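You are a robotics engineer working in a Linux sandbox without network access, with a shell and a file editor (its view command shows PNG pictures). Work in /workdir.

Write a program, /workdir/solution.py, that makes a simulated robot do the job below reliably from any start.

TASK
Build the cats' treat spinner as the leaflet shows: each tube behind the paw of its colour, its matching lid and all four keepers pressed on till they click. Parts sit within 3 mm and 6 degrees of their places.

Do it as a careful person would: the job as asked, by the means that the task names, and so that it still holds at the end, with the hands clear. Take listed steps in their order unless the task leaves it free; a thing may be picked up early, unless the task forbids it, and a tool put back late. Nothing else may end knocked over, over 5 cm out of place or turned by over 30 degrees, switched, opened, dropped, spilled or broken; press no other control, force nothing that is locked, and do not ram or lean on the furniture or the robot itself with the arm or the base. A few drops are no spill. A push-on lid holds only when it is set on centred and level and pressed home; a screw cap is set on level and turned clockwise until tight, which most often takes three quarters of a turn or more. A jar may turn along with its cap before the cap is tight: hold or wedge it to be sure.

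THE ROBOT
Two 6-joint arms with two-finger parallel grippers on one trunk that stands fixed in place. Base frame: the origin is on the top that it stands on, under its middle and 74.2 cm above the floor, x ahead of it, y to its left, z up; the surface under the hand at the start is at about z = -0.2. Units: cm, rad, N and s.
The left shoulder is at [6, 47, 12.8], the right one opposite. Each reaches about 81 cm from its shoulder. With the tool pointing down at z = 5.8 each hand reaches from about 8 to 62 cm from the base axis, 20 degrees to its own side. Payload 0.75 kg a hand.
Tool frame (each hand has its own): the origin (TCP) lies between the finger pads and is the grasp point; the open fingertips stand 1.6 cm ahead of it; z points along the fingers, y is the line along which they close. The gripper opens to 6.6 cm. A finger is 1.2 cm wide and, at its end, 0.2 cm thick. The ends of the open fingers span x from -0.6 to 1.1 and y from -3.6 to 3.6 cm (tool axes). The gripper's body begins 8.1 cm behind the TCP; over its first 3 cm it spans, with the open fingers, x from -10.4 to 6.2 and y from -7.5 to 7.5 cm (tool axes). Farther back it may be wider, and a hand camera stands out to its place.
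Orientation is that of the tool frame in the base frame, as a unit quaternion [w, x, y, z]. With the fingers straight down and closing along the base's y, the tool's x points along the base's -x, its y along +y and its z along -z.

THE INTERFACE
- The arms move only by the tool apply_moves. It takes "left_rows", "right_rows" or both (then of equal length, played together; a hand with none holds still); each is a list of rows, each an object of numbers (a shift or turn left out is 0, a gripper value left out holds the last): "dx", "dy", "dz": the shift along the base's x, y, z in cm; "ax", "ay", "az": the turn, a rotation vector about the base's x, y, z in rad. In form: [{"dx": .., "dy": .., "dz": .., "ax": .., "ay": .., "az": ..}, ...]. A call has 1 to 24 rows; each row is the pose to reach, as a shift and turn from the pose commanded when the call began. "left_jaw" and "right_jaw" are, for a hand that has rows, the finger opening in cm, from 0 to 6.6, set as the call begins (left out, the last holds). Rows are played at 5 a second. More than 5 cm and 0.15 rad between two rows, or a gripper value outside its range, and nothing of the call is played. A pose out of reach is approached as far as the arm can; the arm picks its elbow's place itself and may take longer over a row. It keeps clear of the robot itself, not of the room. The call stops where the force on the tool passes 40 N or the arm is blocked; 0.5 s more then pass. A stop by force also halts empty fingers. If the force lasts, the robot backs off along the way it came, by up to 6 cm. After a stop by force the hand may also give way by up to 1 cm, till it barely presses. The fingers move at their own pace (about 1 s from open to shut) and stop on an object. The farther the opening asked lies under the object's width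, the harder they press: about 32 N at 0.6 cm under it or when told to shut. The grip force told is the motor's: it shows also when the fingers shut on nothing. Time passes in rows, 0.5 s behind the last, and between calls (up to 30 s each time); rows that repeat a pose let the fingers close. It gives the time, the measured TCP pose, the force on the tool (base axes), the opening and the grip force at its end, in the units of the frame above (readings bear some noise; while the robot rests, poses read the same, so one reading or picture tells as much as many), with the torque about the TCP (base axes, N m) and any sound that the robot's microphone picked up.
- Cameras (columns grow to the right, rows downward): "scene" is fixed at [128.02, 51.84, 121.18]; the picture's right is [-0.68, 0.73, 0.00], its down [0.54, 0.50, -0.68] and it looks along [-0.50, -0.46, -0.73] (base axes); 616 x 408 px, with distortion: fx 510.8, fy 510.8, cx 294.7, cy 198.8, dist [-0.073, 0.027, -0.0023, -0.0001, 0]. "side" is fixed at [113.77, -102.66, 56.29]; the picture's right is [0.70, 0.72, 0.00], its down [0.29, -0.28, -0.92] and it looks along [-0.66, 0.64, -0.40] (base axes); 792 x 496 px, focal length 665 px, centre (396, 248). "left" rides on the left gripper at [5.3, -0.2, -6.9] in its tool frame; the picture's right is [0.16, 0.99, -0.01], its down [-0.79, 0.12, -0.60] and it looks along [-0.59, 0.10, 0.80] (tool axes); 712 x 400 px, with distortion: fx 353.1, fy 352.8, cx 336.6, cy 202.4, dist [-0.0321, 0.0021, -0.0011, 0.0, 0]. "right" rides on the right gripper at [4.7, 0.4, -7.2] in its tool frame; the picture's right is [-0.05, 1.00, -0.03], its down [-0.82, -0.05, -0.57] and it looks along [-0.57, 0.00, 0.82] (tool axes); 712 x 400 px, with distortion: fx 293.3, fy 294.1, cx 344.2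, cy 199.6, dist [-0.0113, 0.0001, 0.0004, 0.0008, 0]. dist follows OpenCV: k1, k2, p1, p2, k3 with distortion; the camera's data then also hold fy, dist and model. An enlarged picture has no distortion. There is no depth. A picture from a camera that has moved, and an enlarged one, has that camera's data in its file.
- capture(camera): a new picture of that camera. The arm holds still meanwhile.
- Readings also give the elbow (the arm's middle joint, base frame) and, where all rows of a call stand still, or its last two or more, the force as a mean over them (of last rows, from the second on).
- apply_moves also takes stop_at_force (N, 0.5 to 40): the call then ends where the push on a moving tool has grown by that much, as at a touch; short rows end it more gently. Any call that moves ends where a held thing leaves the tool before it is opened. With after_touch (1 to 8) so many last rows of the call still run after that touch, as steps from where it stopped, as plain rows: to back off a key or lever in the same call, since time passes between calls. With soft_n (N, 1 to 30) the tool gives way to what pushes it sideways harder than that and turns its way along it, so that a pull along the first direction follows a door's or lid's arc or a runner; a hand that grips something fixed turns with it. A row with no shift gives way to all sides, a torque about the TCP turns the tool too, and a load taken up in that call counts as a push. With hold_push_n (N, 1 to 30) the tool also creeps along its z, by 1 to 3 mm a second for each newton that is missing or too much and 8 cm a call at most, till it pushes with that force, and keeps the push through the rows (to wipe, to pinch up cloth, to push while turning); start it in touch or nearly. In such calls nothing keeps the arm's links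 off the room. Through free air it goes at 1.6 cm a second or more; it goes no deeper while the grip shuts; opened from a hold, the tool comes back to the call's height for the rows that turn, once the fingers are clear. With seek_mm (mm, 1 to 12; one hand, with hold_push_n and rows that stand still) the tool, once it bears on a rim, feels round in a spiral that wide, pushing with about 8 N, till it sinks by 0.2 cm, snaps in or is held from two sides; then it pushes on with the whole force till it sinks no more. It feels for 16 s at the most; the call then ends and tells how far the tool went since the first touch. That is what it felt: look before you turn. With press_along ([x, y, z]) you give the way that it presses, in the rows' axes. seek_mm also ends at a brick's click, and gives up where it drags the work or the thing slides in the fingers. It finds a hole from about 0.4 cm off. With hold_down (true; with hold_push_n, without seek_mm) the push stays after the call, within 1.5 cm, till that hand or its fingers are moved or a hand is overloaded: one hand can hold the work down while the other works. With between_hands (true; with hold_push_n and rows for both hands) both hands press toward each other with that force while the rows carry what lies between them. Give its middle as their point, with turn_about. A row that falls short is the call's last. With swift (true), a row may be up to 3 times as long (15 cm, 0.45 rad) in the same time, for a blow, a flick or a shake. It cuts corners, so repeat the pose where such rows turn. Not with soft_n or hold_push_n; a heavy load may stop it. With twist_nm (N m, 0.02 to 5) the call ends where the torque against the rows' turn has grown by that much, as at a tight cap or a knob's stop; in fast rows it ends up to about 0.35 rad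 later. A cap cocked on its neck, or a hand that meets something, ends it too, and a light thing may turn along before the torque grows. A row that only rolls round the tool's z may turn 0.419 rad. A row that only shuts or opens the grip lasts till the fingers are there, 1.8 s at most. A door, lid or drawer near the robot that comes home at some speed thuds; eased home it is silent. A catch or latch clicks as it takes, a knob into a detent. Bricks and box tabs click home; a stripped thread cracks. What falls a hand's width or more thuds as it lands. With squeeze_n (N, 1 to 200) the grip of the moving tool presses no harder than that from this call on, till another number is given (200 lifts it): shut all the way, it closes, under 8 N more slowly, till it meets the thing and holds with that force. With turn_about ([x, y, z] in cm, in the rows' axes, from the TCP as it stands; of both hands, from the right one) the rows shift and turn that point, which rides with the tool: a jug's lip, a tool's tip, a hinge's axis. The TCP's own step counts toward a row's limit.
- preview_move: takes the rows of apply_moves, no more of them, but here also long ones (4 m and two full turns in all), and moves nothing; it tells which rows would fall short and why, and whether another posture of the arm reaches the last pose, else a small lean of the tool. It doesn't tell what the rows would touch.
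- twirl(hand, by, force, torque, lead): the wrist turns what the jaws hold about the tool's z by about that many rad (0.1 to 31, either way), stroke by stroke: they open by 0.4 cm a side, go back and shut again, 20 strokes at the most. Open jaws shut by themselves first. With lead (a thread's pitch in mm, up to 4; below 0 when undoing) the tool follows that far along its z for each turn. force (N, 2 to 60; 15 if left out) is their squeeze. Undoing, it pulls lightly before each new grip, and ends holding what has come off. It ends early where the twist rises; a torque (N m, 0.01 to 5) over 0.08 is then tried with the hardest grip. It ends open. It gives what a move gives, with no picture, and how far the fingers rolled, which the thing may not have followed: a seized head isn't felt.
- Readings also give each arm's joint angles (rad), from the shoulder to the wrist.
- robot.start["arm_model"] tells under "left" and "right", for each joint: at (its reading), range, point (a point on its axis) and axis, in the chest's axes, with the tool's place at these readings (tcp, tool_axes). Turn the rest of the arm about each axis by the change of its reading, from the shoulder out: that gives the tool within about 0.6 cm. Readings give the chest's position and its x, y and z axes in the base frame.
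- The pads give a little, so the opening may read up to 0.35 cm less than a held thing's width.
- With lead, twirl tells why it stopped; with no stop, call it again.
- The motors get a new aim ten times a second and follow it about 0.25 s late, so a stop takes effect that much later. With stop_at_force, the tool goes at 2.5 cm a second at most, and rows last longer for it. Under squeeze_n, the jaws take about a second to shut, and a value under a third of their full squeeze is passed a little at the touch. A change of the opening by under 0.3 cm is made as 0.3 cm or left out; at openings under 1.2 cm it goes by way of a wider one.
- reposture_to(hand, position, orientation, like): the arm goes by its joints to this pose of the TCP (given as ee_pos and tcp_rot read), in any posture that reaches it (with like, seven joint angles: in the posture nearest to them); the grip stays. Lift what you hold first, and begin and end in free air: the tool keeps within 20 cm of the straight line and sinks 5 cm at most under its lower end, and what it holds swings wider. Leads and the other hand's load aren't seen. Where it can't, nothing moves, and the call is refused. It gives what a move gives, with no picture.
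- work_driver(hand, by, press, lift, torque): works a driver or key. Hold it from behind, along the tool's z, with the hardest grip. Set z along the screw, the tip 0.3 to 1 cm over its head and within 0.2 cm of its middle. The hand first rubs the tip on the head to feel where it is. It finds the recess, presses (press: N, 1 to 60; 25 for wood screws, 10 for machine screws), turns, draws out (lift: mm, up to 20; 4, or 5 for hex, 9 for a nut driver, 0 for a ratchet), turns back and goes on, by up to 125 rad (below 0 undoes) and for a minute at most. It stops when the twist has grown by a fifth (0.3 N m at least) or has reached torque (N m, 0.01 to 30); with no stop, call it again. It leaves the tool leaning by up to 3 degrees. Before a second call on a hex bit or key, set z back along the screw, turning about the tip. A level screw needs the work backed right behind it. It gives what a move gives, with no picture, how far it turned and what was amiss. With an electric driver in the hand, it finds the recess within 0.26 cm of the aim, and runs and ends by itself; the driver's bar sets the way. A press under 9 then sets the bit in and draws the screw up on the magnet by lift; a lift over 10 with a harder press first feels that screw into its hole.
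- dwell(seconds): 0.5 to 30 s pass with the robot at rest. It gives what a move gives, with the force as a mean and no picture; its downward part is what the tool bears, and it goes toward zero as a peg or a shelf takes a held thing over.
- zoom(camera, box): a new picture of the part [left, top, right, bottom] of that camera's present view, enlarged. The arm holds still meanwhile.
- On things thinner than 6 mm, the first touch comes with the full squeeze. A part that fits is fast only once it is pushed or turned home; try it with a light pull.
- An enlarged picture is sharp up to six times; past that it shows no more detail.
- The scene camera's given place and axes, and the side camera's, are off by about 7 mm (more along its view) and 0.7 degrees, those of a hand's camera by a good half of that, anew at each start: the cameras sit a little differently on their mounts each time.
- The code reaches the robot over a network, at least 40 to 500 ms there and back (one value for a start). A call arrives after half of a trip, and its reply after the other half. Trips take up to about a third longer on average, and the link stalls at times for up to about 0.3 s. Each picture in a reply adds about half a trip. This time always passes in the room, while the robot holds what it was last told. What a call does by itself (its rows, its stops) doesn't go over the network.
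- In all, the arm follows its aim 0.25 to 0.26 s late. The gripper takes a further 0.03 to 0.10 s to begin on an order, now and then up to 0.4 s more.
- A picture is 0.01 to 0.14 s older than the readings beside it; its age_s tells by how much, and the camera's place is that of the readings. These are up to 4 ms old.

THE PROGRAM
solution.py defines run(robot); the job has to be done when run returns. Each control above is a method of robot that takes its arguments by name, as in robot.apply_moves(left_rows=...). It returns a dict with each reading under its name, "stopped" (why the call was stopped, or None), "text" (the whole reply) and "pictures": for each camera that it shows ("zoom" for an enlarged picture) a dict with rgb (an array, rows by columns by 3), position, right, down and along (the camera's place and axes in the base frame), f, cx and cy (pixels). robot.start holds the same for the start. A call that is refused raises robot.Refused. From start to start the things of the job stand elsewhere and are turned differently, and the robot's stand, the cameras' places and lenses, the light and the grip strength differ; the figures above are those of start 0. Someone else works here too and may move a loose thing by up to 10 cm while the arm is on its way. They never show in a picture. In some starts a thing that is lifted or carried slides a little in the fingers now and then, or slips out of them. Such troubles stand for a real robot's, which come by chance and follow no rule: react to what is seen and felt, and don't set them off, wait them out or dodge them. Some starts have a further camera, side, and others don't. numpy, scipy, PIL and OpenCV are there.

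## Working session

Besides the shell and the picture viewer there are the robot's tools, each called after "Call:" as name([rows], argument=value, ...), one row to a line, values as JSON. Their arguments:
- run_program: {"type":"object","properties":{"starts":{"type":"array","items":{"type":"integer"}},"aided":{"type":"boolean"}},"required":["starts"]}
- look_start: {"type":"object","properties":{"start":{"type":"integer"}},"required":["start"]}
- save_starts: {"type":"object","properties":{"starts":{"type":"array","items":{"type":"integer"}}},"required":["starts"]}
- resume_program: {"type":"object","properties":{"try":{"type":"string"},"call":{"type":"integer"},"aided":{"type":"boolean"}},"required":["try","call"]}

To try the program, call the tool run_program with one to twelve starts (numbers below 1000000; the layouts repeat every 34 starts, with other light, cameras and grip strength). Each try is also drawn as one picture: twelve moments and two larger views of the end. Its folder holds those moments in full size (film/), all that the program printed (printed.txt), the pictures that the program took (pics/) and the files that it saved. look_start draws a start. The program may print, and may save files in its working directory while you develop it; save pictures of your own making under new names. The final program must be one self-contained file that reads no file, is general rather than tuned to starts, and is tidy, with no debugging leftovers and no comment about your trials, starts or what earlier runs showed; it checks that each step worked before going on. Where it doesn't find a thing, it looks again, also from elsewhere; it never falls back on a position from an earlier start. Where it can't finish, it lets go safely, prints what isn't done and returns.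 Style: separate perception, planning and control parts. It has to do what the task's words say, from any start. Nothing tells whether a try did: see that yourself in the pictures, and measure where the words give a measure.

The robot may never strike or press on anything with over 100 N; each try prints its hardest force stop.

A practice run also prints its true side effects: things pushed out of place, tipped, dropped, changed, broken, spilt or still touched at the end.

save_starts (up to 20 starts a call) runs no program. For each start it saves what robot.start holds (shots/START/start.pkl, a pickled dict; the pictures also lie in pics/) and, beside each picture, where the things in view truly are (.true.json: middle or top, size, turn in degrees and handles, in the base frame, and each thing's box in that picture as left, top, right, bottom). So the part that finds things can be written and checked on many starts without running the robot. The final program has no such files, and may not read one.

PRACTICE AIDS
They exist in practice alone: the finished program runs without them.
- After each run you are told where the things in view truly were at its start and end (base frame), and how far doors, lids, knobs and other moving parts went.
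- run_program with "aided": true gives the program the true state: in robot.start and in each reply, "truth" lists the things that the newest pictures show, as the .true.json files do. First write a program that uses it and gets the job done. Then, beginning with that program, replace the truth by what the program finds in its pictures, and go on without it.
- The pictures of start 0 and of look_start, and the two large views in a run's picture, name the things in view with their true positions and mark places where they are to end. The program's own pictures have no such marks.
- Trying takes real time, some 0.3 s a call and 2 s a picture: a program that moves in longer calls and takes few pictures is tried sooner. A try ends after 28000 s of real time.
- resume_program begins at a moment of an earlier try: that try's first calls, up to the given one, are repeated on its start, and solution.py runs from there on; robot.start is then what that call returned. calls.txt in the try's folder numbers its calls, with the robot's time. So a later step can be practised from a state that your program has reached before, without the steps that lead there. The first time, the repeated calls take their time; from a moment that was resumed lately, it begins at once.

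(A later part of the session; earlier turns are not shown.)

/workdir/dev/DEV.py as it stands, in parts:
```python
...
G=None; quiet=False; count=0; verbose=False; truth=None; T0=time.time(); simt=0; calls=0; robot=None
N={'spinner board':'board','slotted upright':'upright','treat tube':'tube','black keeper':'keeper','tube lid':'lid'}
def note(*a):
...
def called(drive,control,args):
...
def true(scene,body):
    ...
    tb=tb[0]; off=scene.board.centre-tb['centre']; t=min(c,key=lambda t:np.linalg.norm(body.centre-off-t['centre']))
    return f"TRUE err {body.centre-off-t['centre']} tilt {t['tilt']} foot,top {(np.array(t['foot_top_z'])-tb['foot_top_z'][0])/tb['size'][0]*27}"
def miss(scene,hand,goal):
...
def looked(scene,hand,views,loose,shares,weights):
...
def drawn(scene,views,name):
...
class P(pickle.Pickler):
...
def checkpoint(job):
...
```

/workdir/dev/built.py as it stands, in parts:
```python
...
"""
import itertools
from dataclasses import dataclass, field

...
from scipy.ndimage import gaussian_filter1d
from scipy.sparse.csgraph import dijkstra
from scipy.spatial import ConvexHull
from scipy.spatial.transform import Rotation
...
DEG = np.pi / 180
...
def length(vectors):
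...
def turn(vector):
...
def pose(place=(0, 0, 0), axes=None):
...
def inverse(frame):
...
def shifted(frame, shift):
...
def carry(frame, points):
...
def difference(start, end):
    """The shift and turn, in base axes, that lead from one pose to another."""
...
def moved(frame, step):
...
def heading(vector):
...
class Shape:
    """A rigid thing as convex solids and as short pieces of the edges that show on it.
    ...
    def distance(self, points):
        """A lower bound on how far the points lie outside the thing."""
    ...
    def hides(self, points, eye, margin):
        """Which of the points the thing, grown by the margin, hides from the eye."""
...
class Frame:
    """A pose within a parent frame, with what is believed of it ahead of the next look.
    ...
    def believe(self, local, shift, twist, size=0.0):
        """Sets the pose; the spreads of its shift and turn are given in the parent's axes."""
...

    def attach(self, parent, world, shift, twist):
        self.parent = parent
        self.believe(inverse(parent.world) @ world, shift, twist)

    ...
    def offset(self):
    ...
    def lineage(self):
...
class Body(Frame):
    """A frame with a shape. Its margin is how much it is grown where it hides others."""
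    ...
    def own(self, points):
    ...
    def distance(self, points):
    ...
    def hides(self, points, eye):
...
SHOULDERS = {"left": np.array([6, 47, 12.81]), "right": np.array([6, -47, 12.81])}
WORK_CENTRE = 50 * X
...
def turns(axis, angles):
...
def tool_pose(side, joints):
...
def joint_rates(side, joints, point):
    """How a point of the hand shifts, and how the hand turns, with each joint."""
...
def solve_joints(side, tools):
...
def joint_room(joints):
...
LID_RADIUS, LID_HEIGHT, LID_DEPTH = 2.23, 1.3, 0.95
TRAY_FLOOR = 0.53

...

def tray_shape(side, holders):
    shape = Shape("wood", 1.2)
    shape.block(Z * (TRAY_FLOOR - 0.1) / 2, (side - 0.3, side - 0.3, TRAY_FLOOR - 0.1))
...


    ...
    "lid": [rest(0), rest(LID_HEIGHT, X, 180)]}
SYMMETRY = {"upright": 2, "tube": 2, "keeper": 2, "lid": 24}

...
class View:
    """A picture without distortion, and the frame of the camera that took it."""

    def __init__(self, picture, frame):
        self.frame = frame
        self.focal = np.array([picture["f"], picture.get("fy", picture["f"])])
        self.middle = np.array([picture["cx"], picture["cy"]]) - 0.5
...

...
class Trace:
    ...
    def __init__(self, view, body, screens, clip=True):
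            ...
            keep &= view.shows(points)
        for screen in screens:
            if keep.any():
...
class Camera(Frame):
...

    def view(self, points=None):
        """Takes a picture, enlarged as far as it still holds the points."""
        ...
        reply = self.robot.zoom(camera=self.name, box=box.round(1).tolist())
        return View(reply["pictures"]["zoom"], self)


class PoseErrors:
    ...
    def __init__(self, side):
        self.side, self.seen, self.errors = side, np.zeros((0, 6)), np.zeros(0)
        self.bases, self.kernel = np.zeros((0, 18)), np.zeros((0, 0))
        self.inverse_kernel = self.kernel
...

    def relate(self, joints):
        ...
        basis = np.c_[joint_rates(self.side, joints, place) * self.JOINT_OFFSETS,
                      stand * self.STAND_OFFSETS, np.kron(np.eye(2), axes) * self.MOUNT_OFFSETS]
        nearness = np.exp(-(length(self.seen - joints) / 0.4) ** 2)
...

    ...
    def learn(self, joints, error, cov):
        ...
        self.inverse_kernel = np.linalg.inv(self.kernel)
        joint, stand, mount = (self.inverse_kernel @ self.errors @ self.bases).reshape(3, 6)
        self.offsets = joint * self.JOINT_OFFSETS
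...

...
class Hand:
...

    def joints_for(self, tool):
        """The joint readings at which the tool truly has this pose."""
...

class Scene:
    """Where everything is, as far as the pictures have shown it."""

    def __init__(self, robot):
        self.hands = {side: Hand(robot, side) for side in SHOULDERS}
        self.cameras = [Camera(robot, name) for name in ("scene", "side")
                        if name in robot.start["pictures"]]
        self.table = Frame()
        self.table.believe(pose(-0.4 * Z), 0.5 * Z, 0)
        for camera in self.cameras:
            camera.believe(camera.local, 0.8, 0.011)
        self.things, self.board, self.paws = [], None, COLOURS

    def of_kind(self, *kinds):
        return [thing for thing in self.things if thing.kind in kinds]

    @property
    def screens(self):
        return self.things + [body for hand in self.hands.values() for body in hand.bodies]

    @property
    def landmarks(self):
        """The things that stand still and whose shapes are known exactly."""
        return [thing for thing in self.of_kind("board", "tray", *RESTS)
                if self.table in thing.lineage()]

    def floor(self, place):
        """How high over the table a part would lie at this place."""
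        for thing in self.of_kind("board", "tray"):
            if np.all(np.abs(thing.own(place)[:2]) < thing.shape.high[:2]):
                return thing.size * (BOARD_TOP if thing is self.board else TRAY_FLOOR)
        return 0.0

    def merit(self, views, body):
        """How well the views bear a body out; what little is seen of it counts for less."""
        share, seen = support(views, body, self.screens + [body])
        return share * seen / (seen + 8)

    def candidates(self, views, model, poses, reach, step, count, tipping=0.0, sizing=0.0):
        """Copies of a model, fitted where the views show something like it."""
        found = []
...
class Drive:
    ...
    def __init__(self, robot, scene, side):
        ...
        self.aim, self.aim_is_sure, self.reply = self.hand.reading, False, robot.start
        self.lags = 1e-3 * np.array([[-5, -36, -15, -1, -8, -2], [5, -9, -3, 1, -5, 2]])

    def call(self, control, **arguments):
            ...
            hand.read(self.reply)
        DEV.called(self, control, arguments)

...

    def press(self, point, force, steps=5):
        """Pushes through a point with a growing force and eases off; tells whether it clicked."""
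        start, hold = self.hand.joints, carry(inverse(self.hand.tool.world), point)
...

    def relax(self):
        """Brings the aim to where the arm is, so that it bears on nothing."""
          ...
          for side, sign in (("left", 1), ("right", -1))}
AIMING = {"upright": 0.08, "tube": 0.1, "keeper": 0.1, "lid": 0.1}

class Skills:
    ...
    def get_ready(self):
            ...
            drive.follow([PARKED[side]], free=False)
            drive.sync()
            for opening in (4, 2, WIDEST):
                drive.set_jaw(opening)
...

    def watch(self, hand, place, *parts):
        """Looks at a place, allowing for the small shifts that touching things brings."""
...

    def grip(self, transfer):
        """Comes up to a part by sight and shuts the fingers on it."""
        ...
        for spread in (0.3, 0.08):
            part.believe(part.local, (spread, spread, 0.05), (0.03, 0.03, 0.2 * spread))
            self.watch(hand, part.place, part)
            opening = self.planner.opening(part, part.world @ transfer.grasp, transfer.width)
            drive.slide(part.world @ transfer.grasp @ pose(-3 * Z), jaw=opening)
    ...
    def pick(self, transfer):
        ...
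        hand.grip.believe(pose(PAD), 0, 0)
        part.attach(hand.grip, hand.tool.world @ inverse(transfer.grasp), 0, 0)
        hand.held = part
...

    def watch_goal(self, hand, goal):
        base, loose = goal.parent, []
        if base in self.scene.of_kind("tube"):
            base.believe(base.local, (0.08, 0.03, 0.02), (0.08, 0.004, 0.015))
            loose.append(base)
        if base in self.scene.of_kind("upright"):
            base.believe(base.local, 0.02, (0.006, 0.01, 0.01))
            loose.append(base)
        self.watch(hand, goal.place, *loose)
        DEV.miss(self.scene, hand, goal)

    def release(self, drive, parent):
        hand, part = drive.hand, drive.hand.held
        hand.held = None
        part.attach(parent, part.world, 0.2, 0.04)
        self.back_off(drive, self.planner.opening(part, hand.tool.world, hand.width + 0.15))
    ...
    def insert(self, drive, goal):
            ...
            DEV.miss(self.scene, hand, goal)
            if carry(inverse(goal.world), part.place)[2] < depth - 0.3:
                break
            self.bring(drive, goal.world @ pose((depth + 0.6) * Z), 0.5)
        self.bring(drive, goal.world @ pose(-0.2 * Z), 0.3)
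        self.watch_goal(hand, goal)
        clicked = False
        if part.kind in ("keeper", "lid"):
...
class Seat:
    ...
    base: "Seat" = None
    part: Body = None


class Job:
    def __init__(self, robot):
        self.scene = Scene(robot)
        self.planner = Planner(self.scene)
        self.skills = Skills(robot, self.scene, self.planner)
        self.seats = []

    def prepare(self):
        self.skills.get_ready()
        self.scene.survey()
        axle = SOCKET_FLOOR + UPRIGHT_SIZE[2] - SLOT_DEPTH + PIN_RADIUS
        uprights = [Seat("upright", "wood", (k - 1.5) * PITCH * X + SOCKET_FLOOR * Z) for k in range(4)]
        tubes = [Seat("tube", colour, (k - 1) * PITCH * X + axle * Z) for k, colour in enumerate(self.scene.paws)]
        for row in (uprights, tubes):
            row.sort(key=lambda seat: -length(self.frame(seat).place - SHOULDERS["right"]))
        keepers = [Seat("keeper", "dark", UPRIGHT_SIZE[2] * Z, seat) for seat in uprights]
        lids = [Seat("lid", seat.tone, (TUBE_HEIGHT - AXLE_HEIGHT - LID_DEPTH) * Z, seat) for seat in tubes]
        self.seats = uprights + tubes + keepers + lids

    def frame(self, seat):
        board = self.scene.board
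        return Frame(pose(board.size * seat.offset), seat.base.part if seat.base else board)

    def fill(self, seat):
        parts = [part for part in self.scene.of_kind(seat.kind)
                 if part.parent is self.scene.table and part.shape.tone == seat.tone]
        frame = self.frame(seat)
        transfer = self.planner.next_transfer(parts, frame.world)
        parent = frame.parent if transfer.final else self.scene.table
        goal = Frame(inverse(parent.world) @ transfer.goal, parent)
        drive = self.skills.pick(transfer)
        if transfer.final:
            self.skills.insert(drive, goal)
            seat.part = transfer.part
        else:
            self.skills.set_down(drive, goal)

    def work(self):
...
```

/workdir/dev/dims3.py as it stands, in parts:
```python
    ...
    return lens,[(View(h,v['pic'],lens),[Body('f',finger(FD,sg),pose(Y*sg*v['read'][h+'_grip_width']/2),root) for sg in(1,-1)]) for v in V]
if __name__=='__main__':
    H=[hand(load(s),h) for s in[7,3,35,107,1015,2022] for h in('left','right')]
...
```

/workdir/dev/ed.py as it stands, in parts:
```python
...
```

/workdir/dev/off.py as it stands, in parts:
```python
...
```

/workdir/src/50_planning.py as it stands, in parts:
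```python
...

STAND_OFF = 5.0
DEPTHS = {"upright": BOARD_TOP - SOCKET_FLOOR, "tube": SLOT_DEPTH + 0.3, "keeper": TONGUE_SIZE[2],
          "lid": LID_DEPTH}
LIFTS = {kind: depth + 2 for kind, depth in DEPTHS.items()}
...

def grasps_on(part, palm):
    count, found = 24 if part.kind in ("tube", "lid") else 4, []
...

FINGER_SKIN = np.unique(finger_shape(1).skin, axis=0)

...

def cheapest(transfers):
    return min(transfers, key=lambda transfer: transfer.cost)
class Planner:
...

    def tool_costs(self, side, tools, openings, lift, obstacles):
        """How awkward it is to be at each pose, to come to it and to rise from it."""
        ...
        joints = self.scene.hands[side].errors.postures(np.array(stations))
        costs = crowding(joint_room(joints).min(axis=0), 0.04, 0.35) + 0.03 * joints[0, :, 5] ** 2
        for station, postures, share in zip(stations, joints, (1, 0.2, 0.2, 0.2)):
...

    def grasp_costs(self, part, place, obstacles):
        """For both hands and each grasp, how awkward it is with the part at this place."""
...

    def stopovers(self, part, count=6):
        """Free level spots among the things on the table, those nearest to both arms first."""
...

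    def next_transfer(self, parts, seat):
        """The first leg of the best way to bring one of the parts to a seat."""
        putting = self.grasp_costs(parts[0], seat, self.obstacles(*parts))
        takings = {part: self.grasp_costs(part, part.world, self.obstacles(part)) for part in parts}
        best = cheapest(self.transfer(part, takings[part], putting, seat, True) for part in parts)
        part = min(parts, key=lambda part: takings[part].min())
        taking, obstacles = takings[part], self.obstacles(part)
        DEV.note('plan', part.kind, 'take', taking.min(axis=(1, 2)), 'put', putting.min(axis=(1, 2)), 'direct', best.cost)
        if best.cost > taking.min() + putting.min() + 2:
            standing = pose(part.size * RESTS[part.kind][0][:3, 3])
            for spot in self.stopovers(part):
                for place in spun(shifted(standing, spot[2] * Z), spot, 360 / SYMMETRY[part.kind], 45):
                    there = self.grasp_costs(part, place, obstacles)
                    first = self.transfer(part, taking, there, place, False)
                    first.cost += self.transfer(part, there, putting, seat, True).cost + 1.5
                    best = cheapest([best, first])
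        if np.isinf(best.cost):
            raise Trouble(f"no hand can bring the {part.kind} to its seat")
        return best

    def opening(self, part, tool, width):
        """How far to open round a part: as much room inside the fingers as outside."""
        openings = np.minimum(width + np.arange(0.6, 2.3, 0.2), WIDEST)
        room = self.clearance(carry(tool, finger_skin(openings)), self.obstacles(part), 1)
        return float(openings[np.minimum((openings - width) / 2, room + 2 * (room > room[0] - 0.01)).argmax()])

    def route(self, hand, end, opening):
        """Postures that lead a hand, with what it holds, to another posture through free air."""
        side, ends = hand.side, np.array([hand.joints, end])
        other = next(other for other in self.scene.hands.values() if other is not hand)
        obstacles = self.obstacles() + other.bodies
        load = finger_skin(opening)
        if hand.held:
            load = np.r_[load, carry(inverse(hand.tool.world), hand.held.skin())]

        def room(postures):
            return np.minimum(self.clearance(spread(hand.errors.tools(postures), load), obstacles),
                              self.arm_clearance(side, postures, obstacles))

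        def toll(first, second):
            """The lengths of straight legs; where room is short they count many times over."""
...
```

View /workdir/view/a.png

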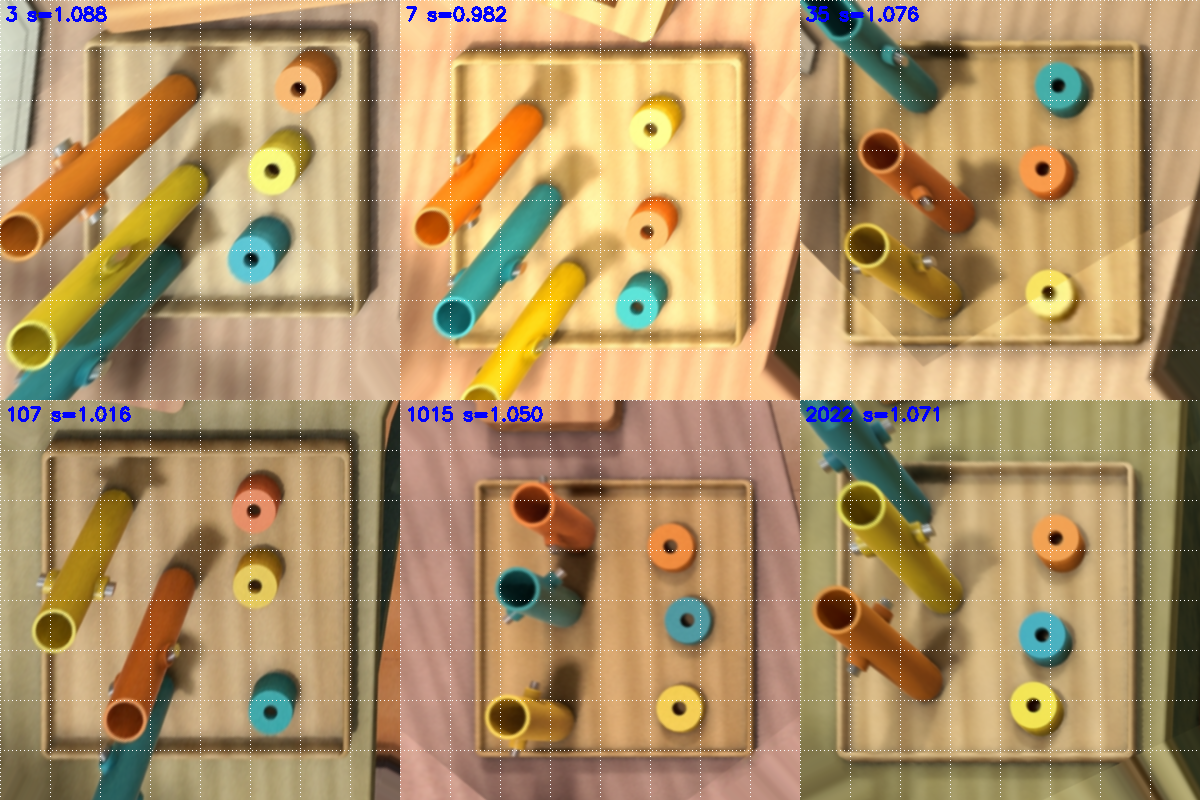

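```bash
cd /workdir/dev && python3 - <<'EOF'
from ed import *
sub('00','import itertools\nfrom dataclasses import dataclass, field','import copy\nimport itertools\nfrom dataclasses import dataclass')
sub('00','from scipy.sparse.csgraph import dijkstra\n','')
sub(20,'TRAY_FLOOR = 0.53','TRAY_SIDE, TRAY_FLOOR = 29.0, 0.53')
sub(20,'''def tray_shape(side, holders):
    shape = Shape("wood", 1.2)''','''def tray_shape(holders):
    shape, side = Shape("wood", 1.2), TRAY_SIDE''')
sub(20,'''SYMMETRY = {"upright": 2, "tube": 2, "keeper": 2, "lid": 24}''','''SYMMETRY = {"board": 1, "upright": 2, "tube": 2, "keeper": 2, "lid": 24}
KIT = {  # kind, shape and number of the parts that are laid out on each side of the board
    "right": [("upright", upright_shape(), 4), ("keeper", keeper_shape(), 4)],
    "left": [(kind, shape(colour), 1) for kind, shape in (("tube", tube_shape), ("lid", lid_shape))
             for colour in COLOURS]}''')
sub(30,'''    """A picture without distortion, and the frame of the camera that took it."""

    def __init__(self, picture, frame):
        self.frame = frame
''','''    """A picture without distortion, its camera's frame and the robot's bodies that block it."""

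    def __init__(self, picture, frame, blinds):
        self.frame, self.blinds = frame, blinds
''')
sub(30,"for screen in screens:","for screen in [*screens, *view.blinds]:")
sub(35,"def view(self, points=None):","def view(self, points=None, blinds=()):")
sub(35,'["zoom"], self)','["zoom"], self, blinds)')
sub(35,'''    def joints_for(''','''    def frozen(self):
        """A copy that stays as the hand is now, so that its pose can be fitted later."""
        twin = copy.copy(self)
        twin.tool, twin.camera, *twin.fingers = map(copy.copy, [self.tool, self.camera, *self.fingers])
        for frame in [twin.camera, *twin.fingers]:
            frame.parent = twin.tool
        return twin

    def joints_for(''')
sub(35,"np.zeros((0, 18))","np.zeros((0, 19))")
sub(35,"np.kron(np.eye(2), axes) * self.MOUNT_OFFSETS]","np.kron(np.eye(2), axes) * self.MOUNT_OFFSETS,\n                      np.r_[place - WORK_CENTRE, 0, 0, 0] * self.SCALE_ERROR]")
sub(35,"@ self.bases).reshape(3, 6)","@ self.bases)[:18].reshape(3, 6)")
sub(35,"    DRIFT =","    SCALE_ERROR = 0.008\n    DRIFT =")
span(40,'class Scene:',None,'''class Scene:
    """Where everything is, as far as the pictures have shown it."""

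    def __init__(self, robot):
        self.hands = {side: Hand(robot, side) for side in SHOULDERS}
        self.cameras = [Camera(robot, name) for name in ("scene", "side")
                        if name in robot.start["pictures"]]
        self.table = Frame()
        self.table.believe(pose(-0.4 * Z), 0.5 * Z, 0)
        for camera in self.cameras:
            camera.believe(camera.local, 0.8, 0.011)
        self.things, self.board, self.trays = [], None, {}

    def of_kind(self, *kinds):
        return [thing for thing in self.things if thing.kind in kinds]

    @property
    def holder(self):
        return next((hand for hand in self.hands.values() if hand.held), None)

    @property
    def limbs(self):
        return [body for hand in self.hands.values() for body in hand.bodies]

    @property
    def landmarks(self):
        """The things that stand still and whose shapes are known exactly."""
        return [thing for thing in self.of_kind("board", "tray", *RESTS)
                if self.table in thing.lineage()]

    def far_views(self, points):
        return [camera.view(points, self.limbs) for camera in self.cameras]

    def floor(self, place):
        """How high over the table a part would lie at this place."""
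        for thing in self.of_kind("board", "tray"):
            if np.all(np.abs(thing.own(place)[:2]) < thing.shape.high[:2]):
                return thing.size * (BOARD_TOP if thing is self.board else TRAY_FLOOR)
        return 0.0

    def look(self, hand, points, loose):
        """Fits the loose things, the hand and what it holds to new pictures of a place."""
        far, close = self.far_views(points), [hand.camera.view(blinds=self.limbs)]
        marks, held = self.landmarks, [hand.held] if hand.held else []
        frames = [*loose, hand.grip, hand.tool, *self.cameras]
        needed = [body for body in loose + held if body.kind != "tray"]

        def fit():
            for frame in loose:
                align(far, [b for b in marks if frame in b.lineage()], self.things, frame, 600)
            align(close, marks, self.things, hand.tool)
            align(far + close, held, self.things, hand.grip, 1000)
            refine(far + close, marks + held, self.things, frames, (5.0, 2.5, 1.2))
            return np.array([support(far + close, body, self.things)[0] for body in needed])

        shares = fit()
        if np.any(shares < 0.72):
            narrow = [(frame.local, frame.fitted_cov) for frame in frames]
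            for frame in [*loose, hand.grip]:
                frame.local, frame.cov = frame.mean, 12 * frame.cov
            wide = fit()
            if wide.sum() > shares.sum() + 0.1:
                DEV.note('  WIDE', shares, wide)
                shares = wide
            else:
                for frame, kept in zip(frames, narrow):
                    frame.local, frame.fitted_cov = kept
        found, weights = np.transpose([support(close, body, self.things) for body in marks])
        DEV.looked(self, hand, far + close, loose, found, weights)
        for body, share in zip(needed, shares):
            if share < 0.33:
                raise Trouble(f"the {body.kind} is not seen where it should be")
        if found @ weights > 0.4 * weights.sum() + 5:
            hand.learn()


class Surveyor:
    """Finds the things of a scene, at first and whenever some have gone astray."""

    def __init__(self, scene):
        self.scene, self.views, self.glances = scene, [], []

    def merit(self, views, body):
        """How well the views bear a body out; what little is seen of it counts for less."""
        share, seen = support(views, body, self.scene.things + [body])
        return share * seen / (seen + 8)

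    def fit(self, views, body, tries=600):
        screens = self.scene.things + [body]
        align(views, [body], screens, body, tries)
        refine(views, [body], screens, [body])
        return body

    def candidates(self, views, model, poses, reach, step, count, tipping=0.0, sizing=0.0):
        """Copies of a model, fitted where the views show something like it."""
        found = []
        for _, local in sweep(views, model, poses, reach, step, count):
            trial = Body(model.kind, model.shape, parent=self.scene.table, size=model.size)
            twist = min(0.2, 1.0 / length(model.shape.high[:2]))
            trial.believe(local, (step, step, tipping), (tipping, tipping, twist), sizing)
            found.append(self.fit(views + self.close_views, trial))
        return found

    @property
    def close_views(self):
        return [view for _, view in self.glances]

    def is_free(self, body):
        """Whether a body has its place to itself."""
        others = [thing for thing in self.scene.of_kind("board", *RESTS) if thing is not body]
        return all(thing.distance(body.skin()).min() > -0.25 < body.distance(thing.skin()).min()
                   and length(thing.centre - body.centre) > 1.2 for thing in others)

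    def adopt(self, views, candidates, least):
        """Adds the best of the candidates to the scene, if it is good enough."""
        merits = {body: self.merit(views + self.close_views, body) for body in candidates
                  if body not in self.scene.things and self.is_free(body)}
        best = max(merits, key=merits.get, default=None)
        DEV.note('adopt', candidates and candidates[0].kind, np.sort(list(merits.values()))[::-1][:3], best and best.place)
        if best is None or merits[best] < least:
            return None
        self.scene.things.append(best)
        return best

    def adjust(self):
        """Makes the cameras, the table's height and the things agree with each other."""
        scene, bodies = self.scene, self.scene.landmarks
        for body in bodies:
            if body.kind in RESTS:
                body.size, tipping = scene.board.size, 0.06 if body.kind == "keeper" else 0.004
                body.believe(body.local, (3, 3, 0.06), (tipping, tipping, 0.1))
            else:
                body.believe(body.local, (3, 3, 0.02), 0.1 * Z, 0.03)
        refine(self.views + self.close_views, bodies, scene.things,
               [scene.table, *scene.cameras, *bodies, *(hand.tool for hand, _ in self.glances)])

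    def find_board(self, middle):
        """Seeks the board in each fixed camera, then brings the cameras into line on it."""
        scene, found = self.scene, []
        for view, size in itertools.product(scene.far_views(disc(middle, 38)), (0.96, 1.04)):
            model = Body("board", board_shape(), parent=scene.table, size=size)
            poses = spun(rest(0), middle, step=5)
            found += [(self.merit([view], trial), trial, view.frame)
                      for trial in self.candidates([view], model, poses, 30, 0.6, 3, sizing=0.03)]
        merit, board, best = max(found, key=lambda entry: entry[0])
        if merit < 0.35:
            return False
        self.views = scene.far_views(disc(board.place, 17))
        for camera in scene.cameras:
            if camera is not best:
                camera.believe(camera.mean, 1.2, 0.016)
                align(self.views, [board], [board], camera, 3000)
                camera.cov /= 2
        turned = Body("board", board.shape, board.local @ rest(0, Z, 180), scene.table, board.size)
        scene.board = self.adopt(self.views, [board, turned], 0)
        self.adjust()
        return True

    def find_tray(self, side):
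        scene, found = self.scene, []
        middle = scene.board.place + 4 * X + 32 * np.sign(SHOULDERS[side]) * Y
        views = scene.far_views(disc(middle, 32))
        holders = side == "right"
        for size in [scene.board.size] if holders else np.linspace(0.93, 1.07, 6):
            model = Body("tray", tray_shape(holders), parent=scene.table, size=size)
            poses = spun(rest(0), middle, 360 if holders else 90, 3)
            found += self.candidates(views, model, poses, 20, 0.6, 6 if holders else 2, sizing=0.01)
        scene.trays[side] = self.adopt(views, found, 0.1)
        if not scene.trays[side]:
            raise Trouble(f"the {side} tray is not to be seen")
        return scene.trays[side]

    def find_leaflet(self):
        middle = self.scene.board.place - 20 * X
        views = self.scene.far_views(disc(middle, 40, (0, 25)))
        model = Body("leaflet", leaflet_shape(), parent=self.scene.table)
        poses = spun(rest(0), middle, 90, 4)
        self.adopt(views, self.candidates(views, model, poses, 28, 1.0, 6, sizing=0.04), 0.1)

    def lacking(self, sides=tuple(KIT)):
        """A model for each part of the kit that the scene does not hold."""
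        scene = self.scene
        return [model for side in sides for kind, shape, number in KIT[side]
                for model in [Body(kind, shape, parent=scene.table, size=scene.board.size)]
                * (number - sum(part.shape.tone == shape.tone for part in scene.of_kind(kind)))]

    def find_standing(self, side, views, least):
        """Seeks the lacking parts as they are laid out: standing on their tray."""
        tray, lacking, found = self.scene.trays[side], self.lacking([side]), {}
        for model in lacking:
            if model not in found:
                standing = pose(model.size * RESTS[model.kind][0][:3, 3] + tray.size * TRAY_FLOOR * Z)
                poses = spun(standing, tray.place, 360 / SYMMETRY[model.kind], 15)
                found[model] = self.candidates(
                    views, model, poses, 16, 0.25, 4 if side == "left" else 18,
                    tipping=0.06 if model.kind == "keeper" else 0.01)
            self.adopt(views, found[model], least)

    def tray_views(self, side):
        place = self.scene.trays[side].place
        return self.scene.far_views(np.r_[disc(place, 17), disc(place, 10, (14,))])

    def begin(self):
        """Finds what the fixed cameras show."""
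        if not any(self.find_board(WORK_CENTRE + shift * Y) for shift in (0, -25, 25)):
            raise Trouble("the board is not to be seen")
        for side in KIT:
            self.find_tray(side)
            views = self.tray_views(side)
            self.views += views
            self.adjust()
            self.find_standing(side, views, 0.3)
            self.adjust()
        self.find_leaflet()

    def glance(self, hand):
        """Adds what a hand's camera shows from where it is."""
        twin = hand.frozen()
        view = twin.camera.view(blinds=twin.fingers)
        for tries in (5000, 1500):
            align([view], self.scene.landmarks, self.scene.things, twin.tool, tries)
        refine([view], self.scene.landmarks, self.scene.things, [twin.tool])
        self.glances.append((twin, view))

    def complete(self):
        """Checks and sharpens the survey with the glances, and fixes the cameras' poses."""
        scene = self.scene
        self.adjust()
        for part in scene.of_kind(*RESTS):
            share, seen = support(self.close_views, part, scene.things)
            if self.merit(self.views + self.close_views, part) < 0.4 or (share < 0.4 and seen > 10):
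                DEV.note('WEED', part.kind, part.place, share, seen)
                scene.things.remove(part)
        for side in KIT:
            if self.lacking([side]):
                self.find_standing(side, self.tray_views(side), 0.38)
        self.adjust()
        DEV.drawn(scene, self.views + self.close_views, 'survey')
        for camera in scene.cameras:
            camera.believe(camera.local, 0.05, 0.0004)
        for hand, view in self.glances:
            shares, weights = np.transpose([support([view], b, scene.things) for b in scene.landmarks])
            DEV.note('glance', hand.side, shares @ weights / weights.sum(), weights.sum(), hand.tool.offset()[:6] * [1, 1, 1, 57, 57, 57])
            if shares @ weights > 0.4 * weights.sum() + 5:
                hand.learn()
        paws = self.read_paws()
        self.views, self.glances = [], []
        return paws

    def read_paws(self):
        """The paws' colours along the board, told apart by how much redder than green they are."""
        board, redness = self.scene.board, np.zeros(3)
        spots = np.array(list(itertools.product(*[np.linspace(-1.2, 1.2, 9)] * 2, [BOARD_TOP])))
        stickers = carry(board.world, board.size * np.array(
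            [spots + ((k - 1) * PITCH, PAW_ROW, 0) for k in range(3)]))
        for view in self.views + self.close_views:
            points, eye = stickers.reshape(-1, 3), view.world[:3, 3]
            hidden = np.any([body.hides(points, eye) for body in self.scene.things], axis=0)
            if view in self.close_views:
                hidden |= np.any([body.hides(points, eye) for body in view.blinds], axis=0)
            shown = (view.shows(points) & ~hidden).reshape(3, -1)
            tint = (view.colours(points) @ (1, -1, 0)).reshape(3, -1)
            redness += np.sum(shown * (tint - np.median(tint[shown] if shown.any() else 0)), axis=1)
        DEV.note('paws', redness)
        return [("teal", "yellow", "orange")[rank] for rank in redness.argsort().argsort()]
''')
span(50,'def grasps_on','FINGER_SKIN =','''def slant_cost(tilt):
    return 0.5 * tilt ** 2 + np.minimum(tilt, 1.2) ** 4


def grasps_on(part, palm):
    count, found = 24 if part.kind in ("tube", "lid") else 4, []
    for k, tilt in itertools.product(range(count), TILTS):
        azimuth, sine = 2 * np.pi * k / count, np.sin(tilt)
        for width, low, lead, cost in pinches(part.kind, across=k % 2):
            tip = turns(Z, azimuth) @ (lead * sine, 0, part.size * low + 0.5 * sine)
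            tool = tilted_tool(tip, azimuth, tilt) @ pose(-FINGER_TIP * Z)
            fingers = carry(tool, finger_skin(part.size * width + 0.5)) / part.size
            skin = carry(inverse(tool), part.size * part.shape.skin)
            if palm.distance(skin).min() < 0.8 or part.shape.distance(fingers).min() < 0.15:
                cost = np.inf
            found.append((tool, part.size * width, cost + slant_cost(tilt)))
    return Grasps(*map(np.array, zip(*found)))


def grasps_on_board(board):
    """The board is taken by the wood between two empty sockets."""
    found = []
    for k, azimuth, tilt in itertools.product((-1, 0, 1), (-90 * DEG, 90 * DEG), TILTS[:4]):
        tip = board.size * np.array([k * PITCH, 0, BOARD_TOP]) - 0.9 * Z
        tool = tilted_tool(tip + np.sin(tilt) * np.sign(azimuth) * Y, azimuth, tilt)
        found.append((tool @ pose(-FINGER_TIP * Z), board.size * (PITCH - 1.5), 2 * tilt ** 2 + 0.6 * abs(k)))
    return Grasps(*map(np.array, zip(*found)))


def grasp_in(hand):
    """The grasp that a hand has, in all the turns that leave the part looking the same."""
    count = SYMMETRY[hand.held.kind]
    tools = [rest(0, Z, 360 * k / count) @ inverse(hand.held.world) @ hand.tool.world
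             for k in range(count)]
    return Grasps(np.array(tools), np.full(count, hand.width), np.zeros(count))


def touches_on(part):
    """Fingertips on top of a keeper, or on a lid on either side of its hole."""
    top, opening = part.size * part.shape.high[2], 2.3 if part.kind == "lid" else 0.0
    found = [(tilted_tool((top + 0.5 * np.sin(tilt)) * Z, azimuth, tilt)
              @ pose(-FINGER_TIP * Z), opening, slant_cost(tilt))
             for azimuth, tilt in itertools.product(np.arange(24) * 15 * DEG, TILTS[:6])]
    return Grasps(*map(np.array, zip(*found)))


''')
sub(50,'STAND_OFF = 5.0\n','STAND_OFF = 5.0\nTILTS = np.array([0, 12, 24, 33, 42, 50, 60, 75, 90]) * DEG\n')
span(50,'    def grasp_costs','    def stopovers','''    def grasp_costs(self, part, grasps, place, obstacles):
        """For both hands and each grasp, how awkward it is with the part at this place."""
        costs = [self.tool_costs(side, place @ grasps.tools, grasps.widths + 0.7,
                                 LIFTS.get(part.kind, 0), obstacles, grasps.costs / 2)
                 for side in SHOULDERS]
        return np.reshape(costs, (2, SYMMETRY[part.kind], -1))

    def transfer(self, part, grasps, taking, putting, goal, final=True):
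        """The best transfer, given the grasps' costs at its two ends."""
        costs = taking.min(axis=1) + putting.min(axis=1)
        side, k = np.unravel_index(costs.argmin(), costs.shape)
        take, put = (ends[side, :, k].argmin() * costs.shape[1] + k for ends in (taking, putting))
        return Transfer(part, list(SHOULDERS)[side], grasps.tools[take], grasps.widths[take],
                        goal @ grasps.tools[put] @ inverse(grasps.tools[take]), final, costs[side, k])

    def holds(self, part):
        """The grasps by which a part can be moved from where it is, and their costs."""
        hand = self.scene.holder
        if hand and hand.held is part:
            costs = np.full((2, SYMMETRY[part.kind], 1), np.inf)
            costs[list(SHOULDERS).index(hand.side), 0] = 0
            return grasp_in(hand), costs
        grasps = self.grasps(part)
        return grasps, self.grasp_costs(part, grasps, part.world, self.obstacles(part))

''')
sub(50,"def tool_costs(self, side, tools, openings, lift, obstacles):","def tool_costs(self, side, tools, openings, lift, obstacles, costs):")
sub(50,"costs = crowding(joint_room(joints).min(axis=0), 0.04, 0.35) + 0.03 * joints[0, :, 5] ** 2","costs = costs + strain(joints).max(axis=0)")
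sub(50,'def cheapest(','''def strain(postures):
    return crowding(joint_room(postures), 0.04, 0.35) + 0.03 * postures[..., 5] ** 2


def cheapest(''')
span(50,'    def next_transfer','    def opening','''    def next_transfer(self, parts, seat):
        """The first leg of the best way to bring one of the parts to a seat, or to put it by."""
        usual, holds = self.grasps(parts[0]), {part: self.holds(part) for part in parts}
        part = min(parts, key=lambda part: holds[part][1].min())
        (grasps, taking), obstacles, legs = holds[part], self.obstacles(part), []
        if seat is not None:
            putting = direct = self.grasp_costs(part, usual, seat, obstacles)
            if grasps is not usual:
                direct = self.grasp_costs(part, grasps, seat, obstacles)
            legs = [self.transfer(each, *holds[each], direct, seat) for each in parts]
            DEV.note('plan', part.kind, 'take', taking.min(axis=(1, 2)), 'put', putting.min(axis=(1, 2)), 'direct', cheapest(legs).cost)
        detour = 1.5 if grasps is usual else 3.0
        if not legs or cheapest(legs).cost > taking.min() + putting.min() + detour:
            standing = pose(part.size * RESTS[part.kind][0][:3, 3])
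            for spot in self.stopovers(part):
                for place in spun(shifted(standing, spot[2] * Z), spot, 360 / SYMMETRY[part.kind], 45):
                    there = self.grasp_costs(part, grasps, place, obstacles)
                    legs.append(self.transfer(part, grasps, taking, there, place, False))
                    if seat is not None and np.isfinite(legs[-1].cost):
                        if grasps is not usual:
                            there = self.grasp_costs(part, usual, place, obstacles)
                        legs[-1].cost += detour + self.transfer(part, usual, there, putting, seat).cost
        if not legs or np.isinf(cheapest(legs).cost):
            raise Trouble(f"no hand can bring the {part.kind} to its place")
        return cheapest(legs)

    def in_place(self, part, grasps):
        """The best of some ways to touch a part where it is."""
        costs = self.grasp_costs(part, grasps, part.world, self.obstacles(part))
        if np.isinf(costs.min()):
            raise Trouble(f"no hand can get at the {part.kind}")
        return self.transfer(part, grasps, costs, costs, part.world)

    def board_transfer(self):
        """The slide that brings the board's far end well within reach, if it needs one."""
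        board, keeper = self.scene.board, self.scene.of_kind("keeper")[0]
        others, handles, grasps = self.obstacles(board), grasps_on_board(board), self.grasps(keeper)
        tops = np.array([pose(board.size * (x * PITCH * X + (SOCKET_FLOOR + UPRIGHT_SIZE[2]) * Z))
                         for x in (-1.5, 1.5)])
        steps = np.array(list(itertools.product(np.arange(-12, 5, 1.5), np.arange(-12, 7, 1.5),
                                                [0], [0], [0], np.arange(-54, 55, 9) * DEG)))
        extent = np.maximum(length(steps[:, :3]) / 4.6, np.abs(steps[:, 5]) / (28 * DEG))
        effort = 0.4 * (extent > 0) + 0.2 * length(steps / (5, 5, 1, 1, 1, 0.5)) + 1.2 * (extent > 1)
        places = np.array([moved(board.world, step) for step in steps])
        postures = self.scene.hands["right"].errors.postures(
            places[:, None, None] @ tops[:, None] @ grasps.tools)
        hopes = effort + (strain(postures) + grasps.costs).min(axis=2).sum(axis=1)
        taking = self.grasp_costs(board, handles, board.world, others)
        rim = board.size * board.shape.skin[board.shape.skin[:, 2] < 1] + 0.3 * Z
        best = Transfer(board, "", None, 0, None, False, np.inf)
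        for k in np.argsort(hopes):
            if hopes[k] >= best.cost:
                break
            way = spread(np.array([moved(board.world, s * steps[k]) for s in (0, 0.3, 0.65, 1)]), rim)
            gaps = np.min([thing.distance(way).min(axis=1) for thing in others if thing.kind not in RESTS], axis=0)
            if gaps.min() < min(gaps[0], 1.0):
                continue
            putting = self.grasp_costs(board, handles, places[k], others)
            slide = self.transfer(board, handles, taking, putting, places[k], extent[k] > 0)
            slide.cost = effort[k] + (0.2 * slide.cost if slide.final else 0) + sum(
                (self.grasp_costs(keeper, grasps, places[k] @ top, others)[1].ravel() + grasps.costs / 2).min()
                for top in tops)
            best = cheapest([best, slide])
        DEV.note('board plan', best.cost, best.final and difference(board.world, best.goal)[[0, 1, 5]] * [1, 1, 57])
        return best if best.final else None

    def viewpoint(self, side, place):
        """A posture in which a hand's camera has a place in view, clear of the fingers."""
        hand, azimuth = self.scene.hands[side], heading(place - SHOULDERS[side])
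        choices = np.array(list(itertools.product(np.arange(-5, 55, 5) * DEG, (28, 34, 40))))
        sight = turn(-14 * DEG * Y) @ Z
        tools = np.array([tilted_tool(place, azimuth, tilt) @ pose(-hand.camera.local[:3, 3] - far * sight)
                          for tilt, far in choices])
        postures, obstacles = hand.errors.postures(tools), self.obstacles()
        room = np.minimum(self.arm_clearance(side, postures, obstacles),
                          self.clearance(spread(tools, finger_skin(WIDEST)), obstacles))
        costs = strain(postures) + crowding(room, 3, 4) + choices[:, 0] + 0.03 * np.abs(choices[:, 1] - 34)
        return postures[costs.argmin()] if np.isfinite(costs.min()) else None

''')
sub(60,'''        DEV.called(''','''        self.clicks += any(sound in self.reply["text"].partition("heard")[2] for sound in ("snap", "click"))
        self.aim_is_sure &= "out of reach" not in self.reply["text"]
        DEV.called(''')
sub(60,"        self.lags = 1e-3","        self.clicks = 0\n        self.lags = 1e-3")
span(60,'    def press(','    def relax','''    def press(self, point, direction):
        """Pushes through a point, harder and harder, till something clicks or gives way."""
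        start, hold, clicks = self.hand.reading, carry(inverse(self.hand.tool.world), point), self.clicks
        levers = joint_rates(self.side, self.hand.joints, carry(start, hold))[:3]
        strain, sunk = direction @ levers / self.STIFFNESS, 0.0
        for force in (4, 9, 14, 18, 22, 26, 30):
            joints = solve_joints(self.side, shifted(start, sunk * direction))
            aim = tool_pose(self.side, joints + self.lag(joints, 10 * strain) + force * strain)
            done = self.play(way_to(self.aim, aim, 0.25, 0.1) + [aim])
            sunk = (carry(self.hand.reading, hold) - carry(start, hold)) @ direction
            if self.clicks > clicks or sunk > 0.6 or not done:
                break
        DEV.note('  press', force, self.clicks > clicks, self.reply[self.side + '_force'], carry(self.hand.reading, hold) - carry(start, hold))
        self.relax()

''')
sub(70,'''        drive.sync()
        route =''','''        drive.sync()
        route =''')
sub(70,'''    def watch(self''','''    def slide_board(self, transfer):
        drive, board = self.grip(transfer), transfer.part
        drive.slide(transfer.goal @ transfer.grasp, 0.35, free=False)
        drive.relax()
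        place = inverse(self.scene.table.world) @ drive.hand.tool.world @ inverse(transfer.grasp)
        board.local = pose((*place[:2, 3], board.local[2, 3]), turn(heading(place[:, 0]) * Z))
        self.back_off(drive, transfer.width + 0.6)
        self.watch(drive.hand, board.place, board, spread=0.6)
        DEV.note('  BOARD off goal', difference(transfer.goal, board.world)[[0, 1, 5]] * [1, 1, 57])

    def watch(self''')
span(70,'    def watch(self','    def grip(','''    def watch(self, hand, place, thing=None, spread=0.2):
        """Looks at a place, allowing for the small shifts that touching things brings."""
        scene, loose = self.scene, []
        for base in scene.of_kind("board", "tray"):
            if base.distance(np.r_[place[:2], base.place[2]]) < 1:
                shift = spread if base is thing else 0.15
                base.believe(base.local, (shift, shift, 0.01), 0.1 * shift * Z)
                loose.append(base)
        if thing and thing not in loose:
            if spread:
                thing.believe(thing.local, spread * np.array([1, 1, 0.4]), (0.03, 0.03, 0.2 * spread))
            loose.append(thing)
        hand.grip.believe(hand.grip.local, (0.22, 0.08, 0.22), (0.03, 0.09, 0.03))
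        scene.look(hand, disc(place, 15) if thing is scene.board else disc(place, 8, (0, 16)), loose)

''')
sub(70,'''            part.believe(part.local, (spread, spread, 0.05), (0.03, 0.03, 0.2 * spread))
            self.watch(hand, part.place, part)
''','''            self.watch(hand, part.place, part, spread)
''')
sub(50,'''        openings = np.minimum(width + np.arange(0.6, 2.3, 0.2), WIDEST)
''','''        if part is self.scene.board:
            return min(width + 0.8, WIDEST)
        openings = np.minimum(width + np.arange(0.6, 2.3, 0.2), WIDEST)
''')
span(70,'    def watch_goal','    def release','''    def watch_goal(self, hand, goal):
        base = goal.parent if goal.parent in self.scene.of_kind(*PLAY) else None
        if base:
            base.believe(base.local, *PLAY[base.kind])
        self.watch(hand, goal.place, base, spread=None)
        DEV.miss(self.scene, hand, goal)

''')
sub(70,'AIMING =','''PLAY = {  # how far a seated part may shift and turn when it is touched, in the board's axes
    "upright": (0.02, (0.006, 0.01, 0.01)), "tube": ((0.08, 0.03, 0.02), (0.08, 0.004, 0.015))}
AIMING =''')
sub(70,"part.attach(parent, part.world, 0.2, 0.04)","part.attach(parent, part.world)")
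sub(70,"inverse(transfer.grasp), 0, 0)","inverse(transfer.grasp))")
sub(10,'''    def attach(self, parent, world, shift, twist):
        self.parent = parent
        self.believe(inverse(parent.world) @ world, shift, twist)''','''    def attach(self, parent, world):
        self.parent = parent
        self.believe(inverse(parent.world) @ world, 0, 0)''')
span(70,'        clicked = False',None,'''        if part.kind in PRESSED:
            drive.press(part.place, -goal.world[:3, 2])
        drive.relax()
        self.release(drive, goal.parent)

    def press_home(self, touch):
        """Presses on top of a part that lies in its seat."""
        part, drive = touch.part, self.drives[touch.side]
        self.travel(drive, shifted(part.world @ touch.grasp, 3 * Z), WIDEST)
        self.watch(drive.hand, part.place, part, 0.1)
        drive.set_jaw(touch.width)
        tool = part.world @ touch.grasp
        drive.slide(shifted(tool, 0.5 * Z), 0.7)
        drive.settle(shifted(tool, 0.5 * Z))
        drive.slide(shifted(tool, -0.3 * Z), 0.25, free=False)
        drive.press(carry(drive.hand.tool.world, FINGER_TIP * Z), -Z)
        drive.slide(shifted(tool, 3 * Z), 1)
        drive.set_jaw(WIDEST)
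        self.watch(drive.hand, part.place, part, 0.1)
''')
sub(70,'; tells whether it clicked."""','."""')
sub(70,'AIMING =','PRESSED = ("keeper", "lid")\nAIMING =')
sub(70,'''            DEV.miss(self.scene, hand, goal)
            if carry''','''            if carry''')
sub(70,'''            self.bring(drive, goal.world @ pose((depth + 0.6) * Z), 0.5)
''','''            DEV.note('  BLOCKED', carry(inverse(goal.world), part.place))
            self.bring(drive, goal.world @ pose((depth + 0.6) * Z), 0.5)
''')
span(80,'    part: Body = None',None,'''    part: Body = None
    clicked: bool = False

    @property
    def done(self):
        return self.part is not None and (self.clicked or self.kind not in PRESSED)


class Job:
    def __init__(self, robot):
        self.scene = Scene(robot)
        self.surveyor, self.planner = Surveyor(self.scene), Planner(self.scene)
        self.skills = Skills(robot, self.scene, self.planner)
        self.seats = []

    def prepare(self):
        scene, skills = self.scene, self.skills
        skills.get_ready()
        self.surveyor.begin()
        for side, drive in skills.drives.items():
            for thing in (scene.trays[side], scene.board):
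                posture = self.planner.viewpoint(side, thing.place)
                if posture is not None:
                    skills.go(drive, posture)
                    self.surveyor.glance(drive.hand)
            skills.park()
        paws = self.surveyor.complete()
        DEV.note('size', scene.board.size, paws, 'lacking', [m.kind for m in self.surveyor.lacking()])
        slide = self.planner.board_transfer()
        if slide:
            skills.slide_board(slide)
        axle = SOCKET_FLOOR + UPRIGHT_SIZE[2] - SLOT_DEPTH + PIN_RADIUS
        uprights = [Seat("upright", "wood", (k - 1.5) * PITCH * X + SOCKET_FLOOR * Z) for k in range(4)]
        tubes = [Seat("tube", colour, (k - 1) * PITCH * X + axle * Z) for k, colour in enumerate(paws)]
        for row in (uprights, tubes):
            row.sort(key=lambda seat: -length(self.frame(seat).place - SHOULDERS["right"]))
        keepers = [Seat("keeper", "dark", UPRIGHT_SIZE[2] * Z, seat) for seat in uprights]
        lids = [Seat("lid", seat.tone, (TUBE_HEIGHT - AXLE_HEIGHT - LID_DEPTH) * Z, seat) for seat in tubes]
        self.seats = uprights + tubes + keepers + lids

    def frame(self, seat):
        board = self.scene.board
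        return Frame(pose(board.size * seat.offset), seat.base.part if seat.base else board)

    def advance(self, seat):
        """Takes the next step toward filling a seat."""
        scene, skills, holder = self.scene, self.skills, self.scene.holder
        clicks = sum(drive.clicks for drive in skills.drives.values())
        if seat.part:
            skills.press_home(self.planner.in_place(seat.part, touches_on(seat.part)))
        else:
            parts = [holder.held] if holder else [
                part for part in scene.of_kind(seat.kind)
                if part.parent is scene.table and part.shape.tone == seat.tone]
            frame = self.frame(seat)
            transfer = self.planner.next_transfer(parts, frame.world)
            parent = frame.parent if transfer.final else scene.table
            goal = Frame(inverse(parent.world) @ transfer.goal, parent)
            if not holder:
                skills.pick(transfer)
            elif transfer.final:
                skills.insert(skills.drives[holder.side], goal)
                seat.part = transfer.part
            else:
                skills.set_down(skills.drives[holder.side], goal)
        seat.clicked = sum(drive.clicks for drive in skills.drives.values()) > clicks

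    def work(self):
        for seat in self.seats:
            for _ in range(8):
                if not seat.done:
                    DEV.checkpoint(self)
                    self.advance(seat)
        self.skills.park()


def run(robot):
    job = Job(robot)
    job.prepare()
    job.work()
''')
EOF
python3 build.py dev; cat > t_plan.py <<'EOF'
from off import *; from fake import Fake; import os
N=DEV.N
def world(n):
    R=Fake(n,True); DEV.quiet=True; S=Scene(R); V=Surveyor(S)
    tb=[t for t in R.truth if t['name']=='spinner board'][0]; s=tb['size'][0]/27
    f=f'../data/v{n}.pkl'
    if not os.path.exists(f):
        V.find_board(50*X); V.find_tray('right'); V.find_tray('left'); V.find_leaflet()
        off=(tb['centre']-S.board.centre)*(1,1,0)
        pickle.dump([(shifted(t.local,off),t.size) for t in S.things[1:]],open(f,'wb'))
    S.table.local=pose(tb['foot_top_z'][0]*Z)
    S.things=[Body(k,sh,l,S.table,z) for (k,sh),(l,z) in zip([('tray',tray_shape(True)),('tray',tray_shape(False)),('leaflet',leaflet_shape())],pickle.load(open(f,'rb')))]
    S.trays=dict(zip(('right','left'),S.things))
    for t in R.truth:
        if t['name'] in N:
            k=N[t['name']]; sh=vars(built)[k+'_shape'](*([COLOURS[len(S.of_kind(k))%3]] if k in('tube','lid') else []))
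            S.things.append(Body(k,sh,pose((*t['centre'][:2],0 if k=='board' else s*(TRAY_FLOOR+RESTS[k][0][2,3]+.1*(k=='keeper'))),turn(Z*t['yaw']*DEG)),S.table,s))
    S.board=S.of_kind('board')[0]
    return S
def seats(S):
    s=S.board.size; top=SOCKET_FLOOR+13
    for k,xs,z in(('upright',np.arange(4)-1.5,SOCKET_FLOOR),('tube',np.arange(3)-1,top-2.4),('keeper',np.arange(4)-1.5,top),('lid',np.arange(3)-1,top+.05)):
        for p,x in zip(S.of_kind(k),sorted(xs,key=lambda x:-length(carry(S.board.world,x*X)-SHOULDERS['right']))): yield k,p.shape.tone,S.board.world@pose(s*np.array([x*7,0,z]))
if __name__=='__main__':
  for n in map(int,sys.argv[1:]):
    S=world(n); P=Planner(S); out=[]; t0=time.time()
    T=P.board_transfer()
    if T: out.append('B'+T.side[0]+str((difference(S.board.world,T.goal)[[0,1,5]]*[1,1,57.3]).round(1).tolist()).replace(' ','').replace('.0','')); S.board.attach(S.table,T.goal)
    t1=time.time()
    for k,tone,seat in seats(S):
        txt=k[0]
        for _ in range(3):
            ps=[p for p in S.of_kind(k) if p.parent is S.table and p.shape.tone==tone]
            try: T=P.next_transfer(ps,seat)
            except Trouble: p=ps[0]; txt+='!!'+('T' if np.isinf(P.holds(p)[1].min()) else '')+('P' if np.isinf(P.grasp_costs(p,P.grasps(p),seat,P.obstacles(p)).min()) else ''); break
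            p=T.part; txt+=f'{T.side[0].upper()}{np.arccos(-T.grasp[2,2])/DEG:.0f}'; p.attach(S.table,T.goal)
            if T.final: txt+=f':{T.cost:.0f}'; break
        p.attach(S.board,seat)
        if '!' in txt or T.cost>1.8: out.append(txt)
        elif _: out.append(k[0]+'s')
    print(n,' '.join(out),f'{t1-t0:.0f}+{time.time()-t1:.0f}s',flush=True)
EOF
(python3 t_plan.py $(seq 0 16) > /tmp/a.txt 2>&1 &  python3 t_plan.py $(seq 17 33) > /tmp/b.txt 2>&1; wait); cat /tmp/a.txt /tmp/b.txt
```

```text
Still running in the background as job /tmp/bash_jobs.1000/1e0c3dca8e4e (pid 2849).
```

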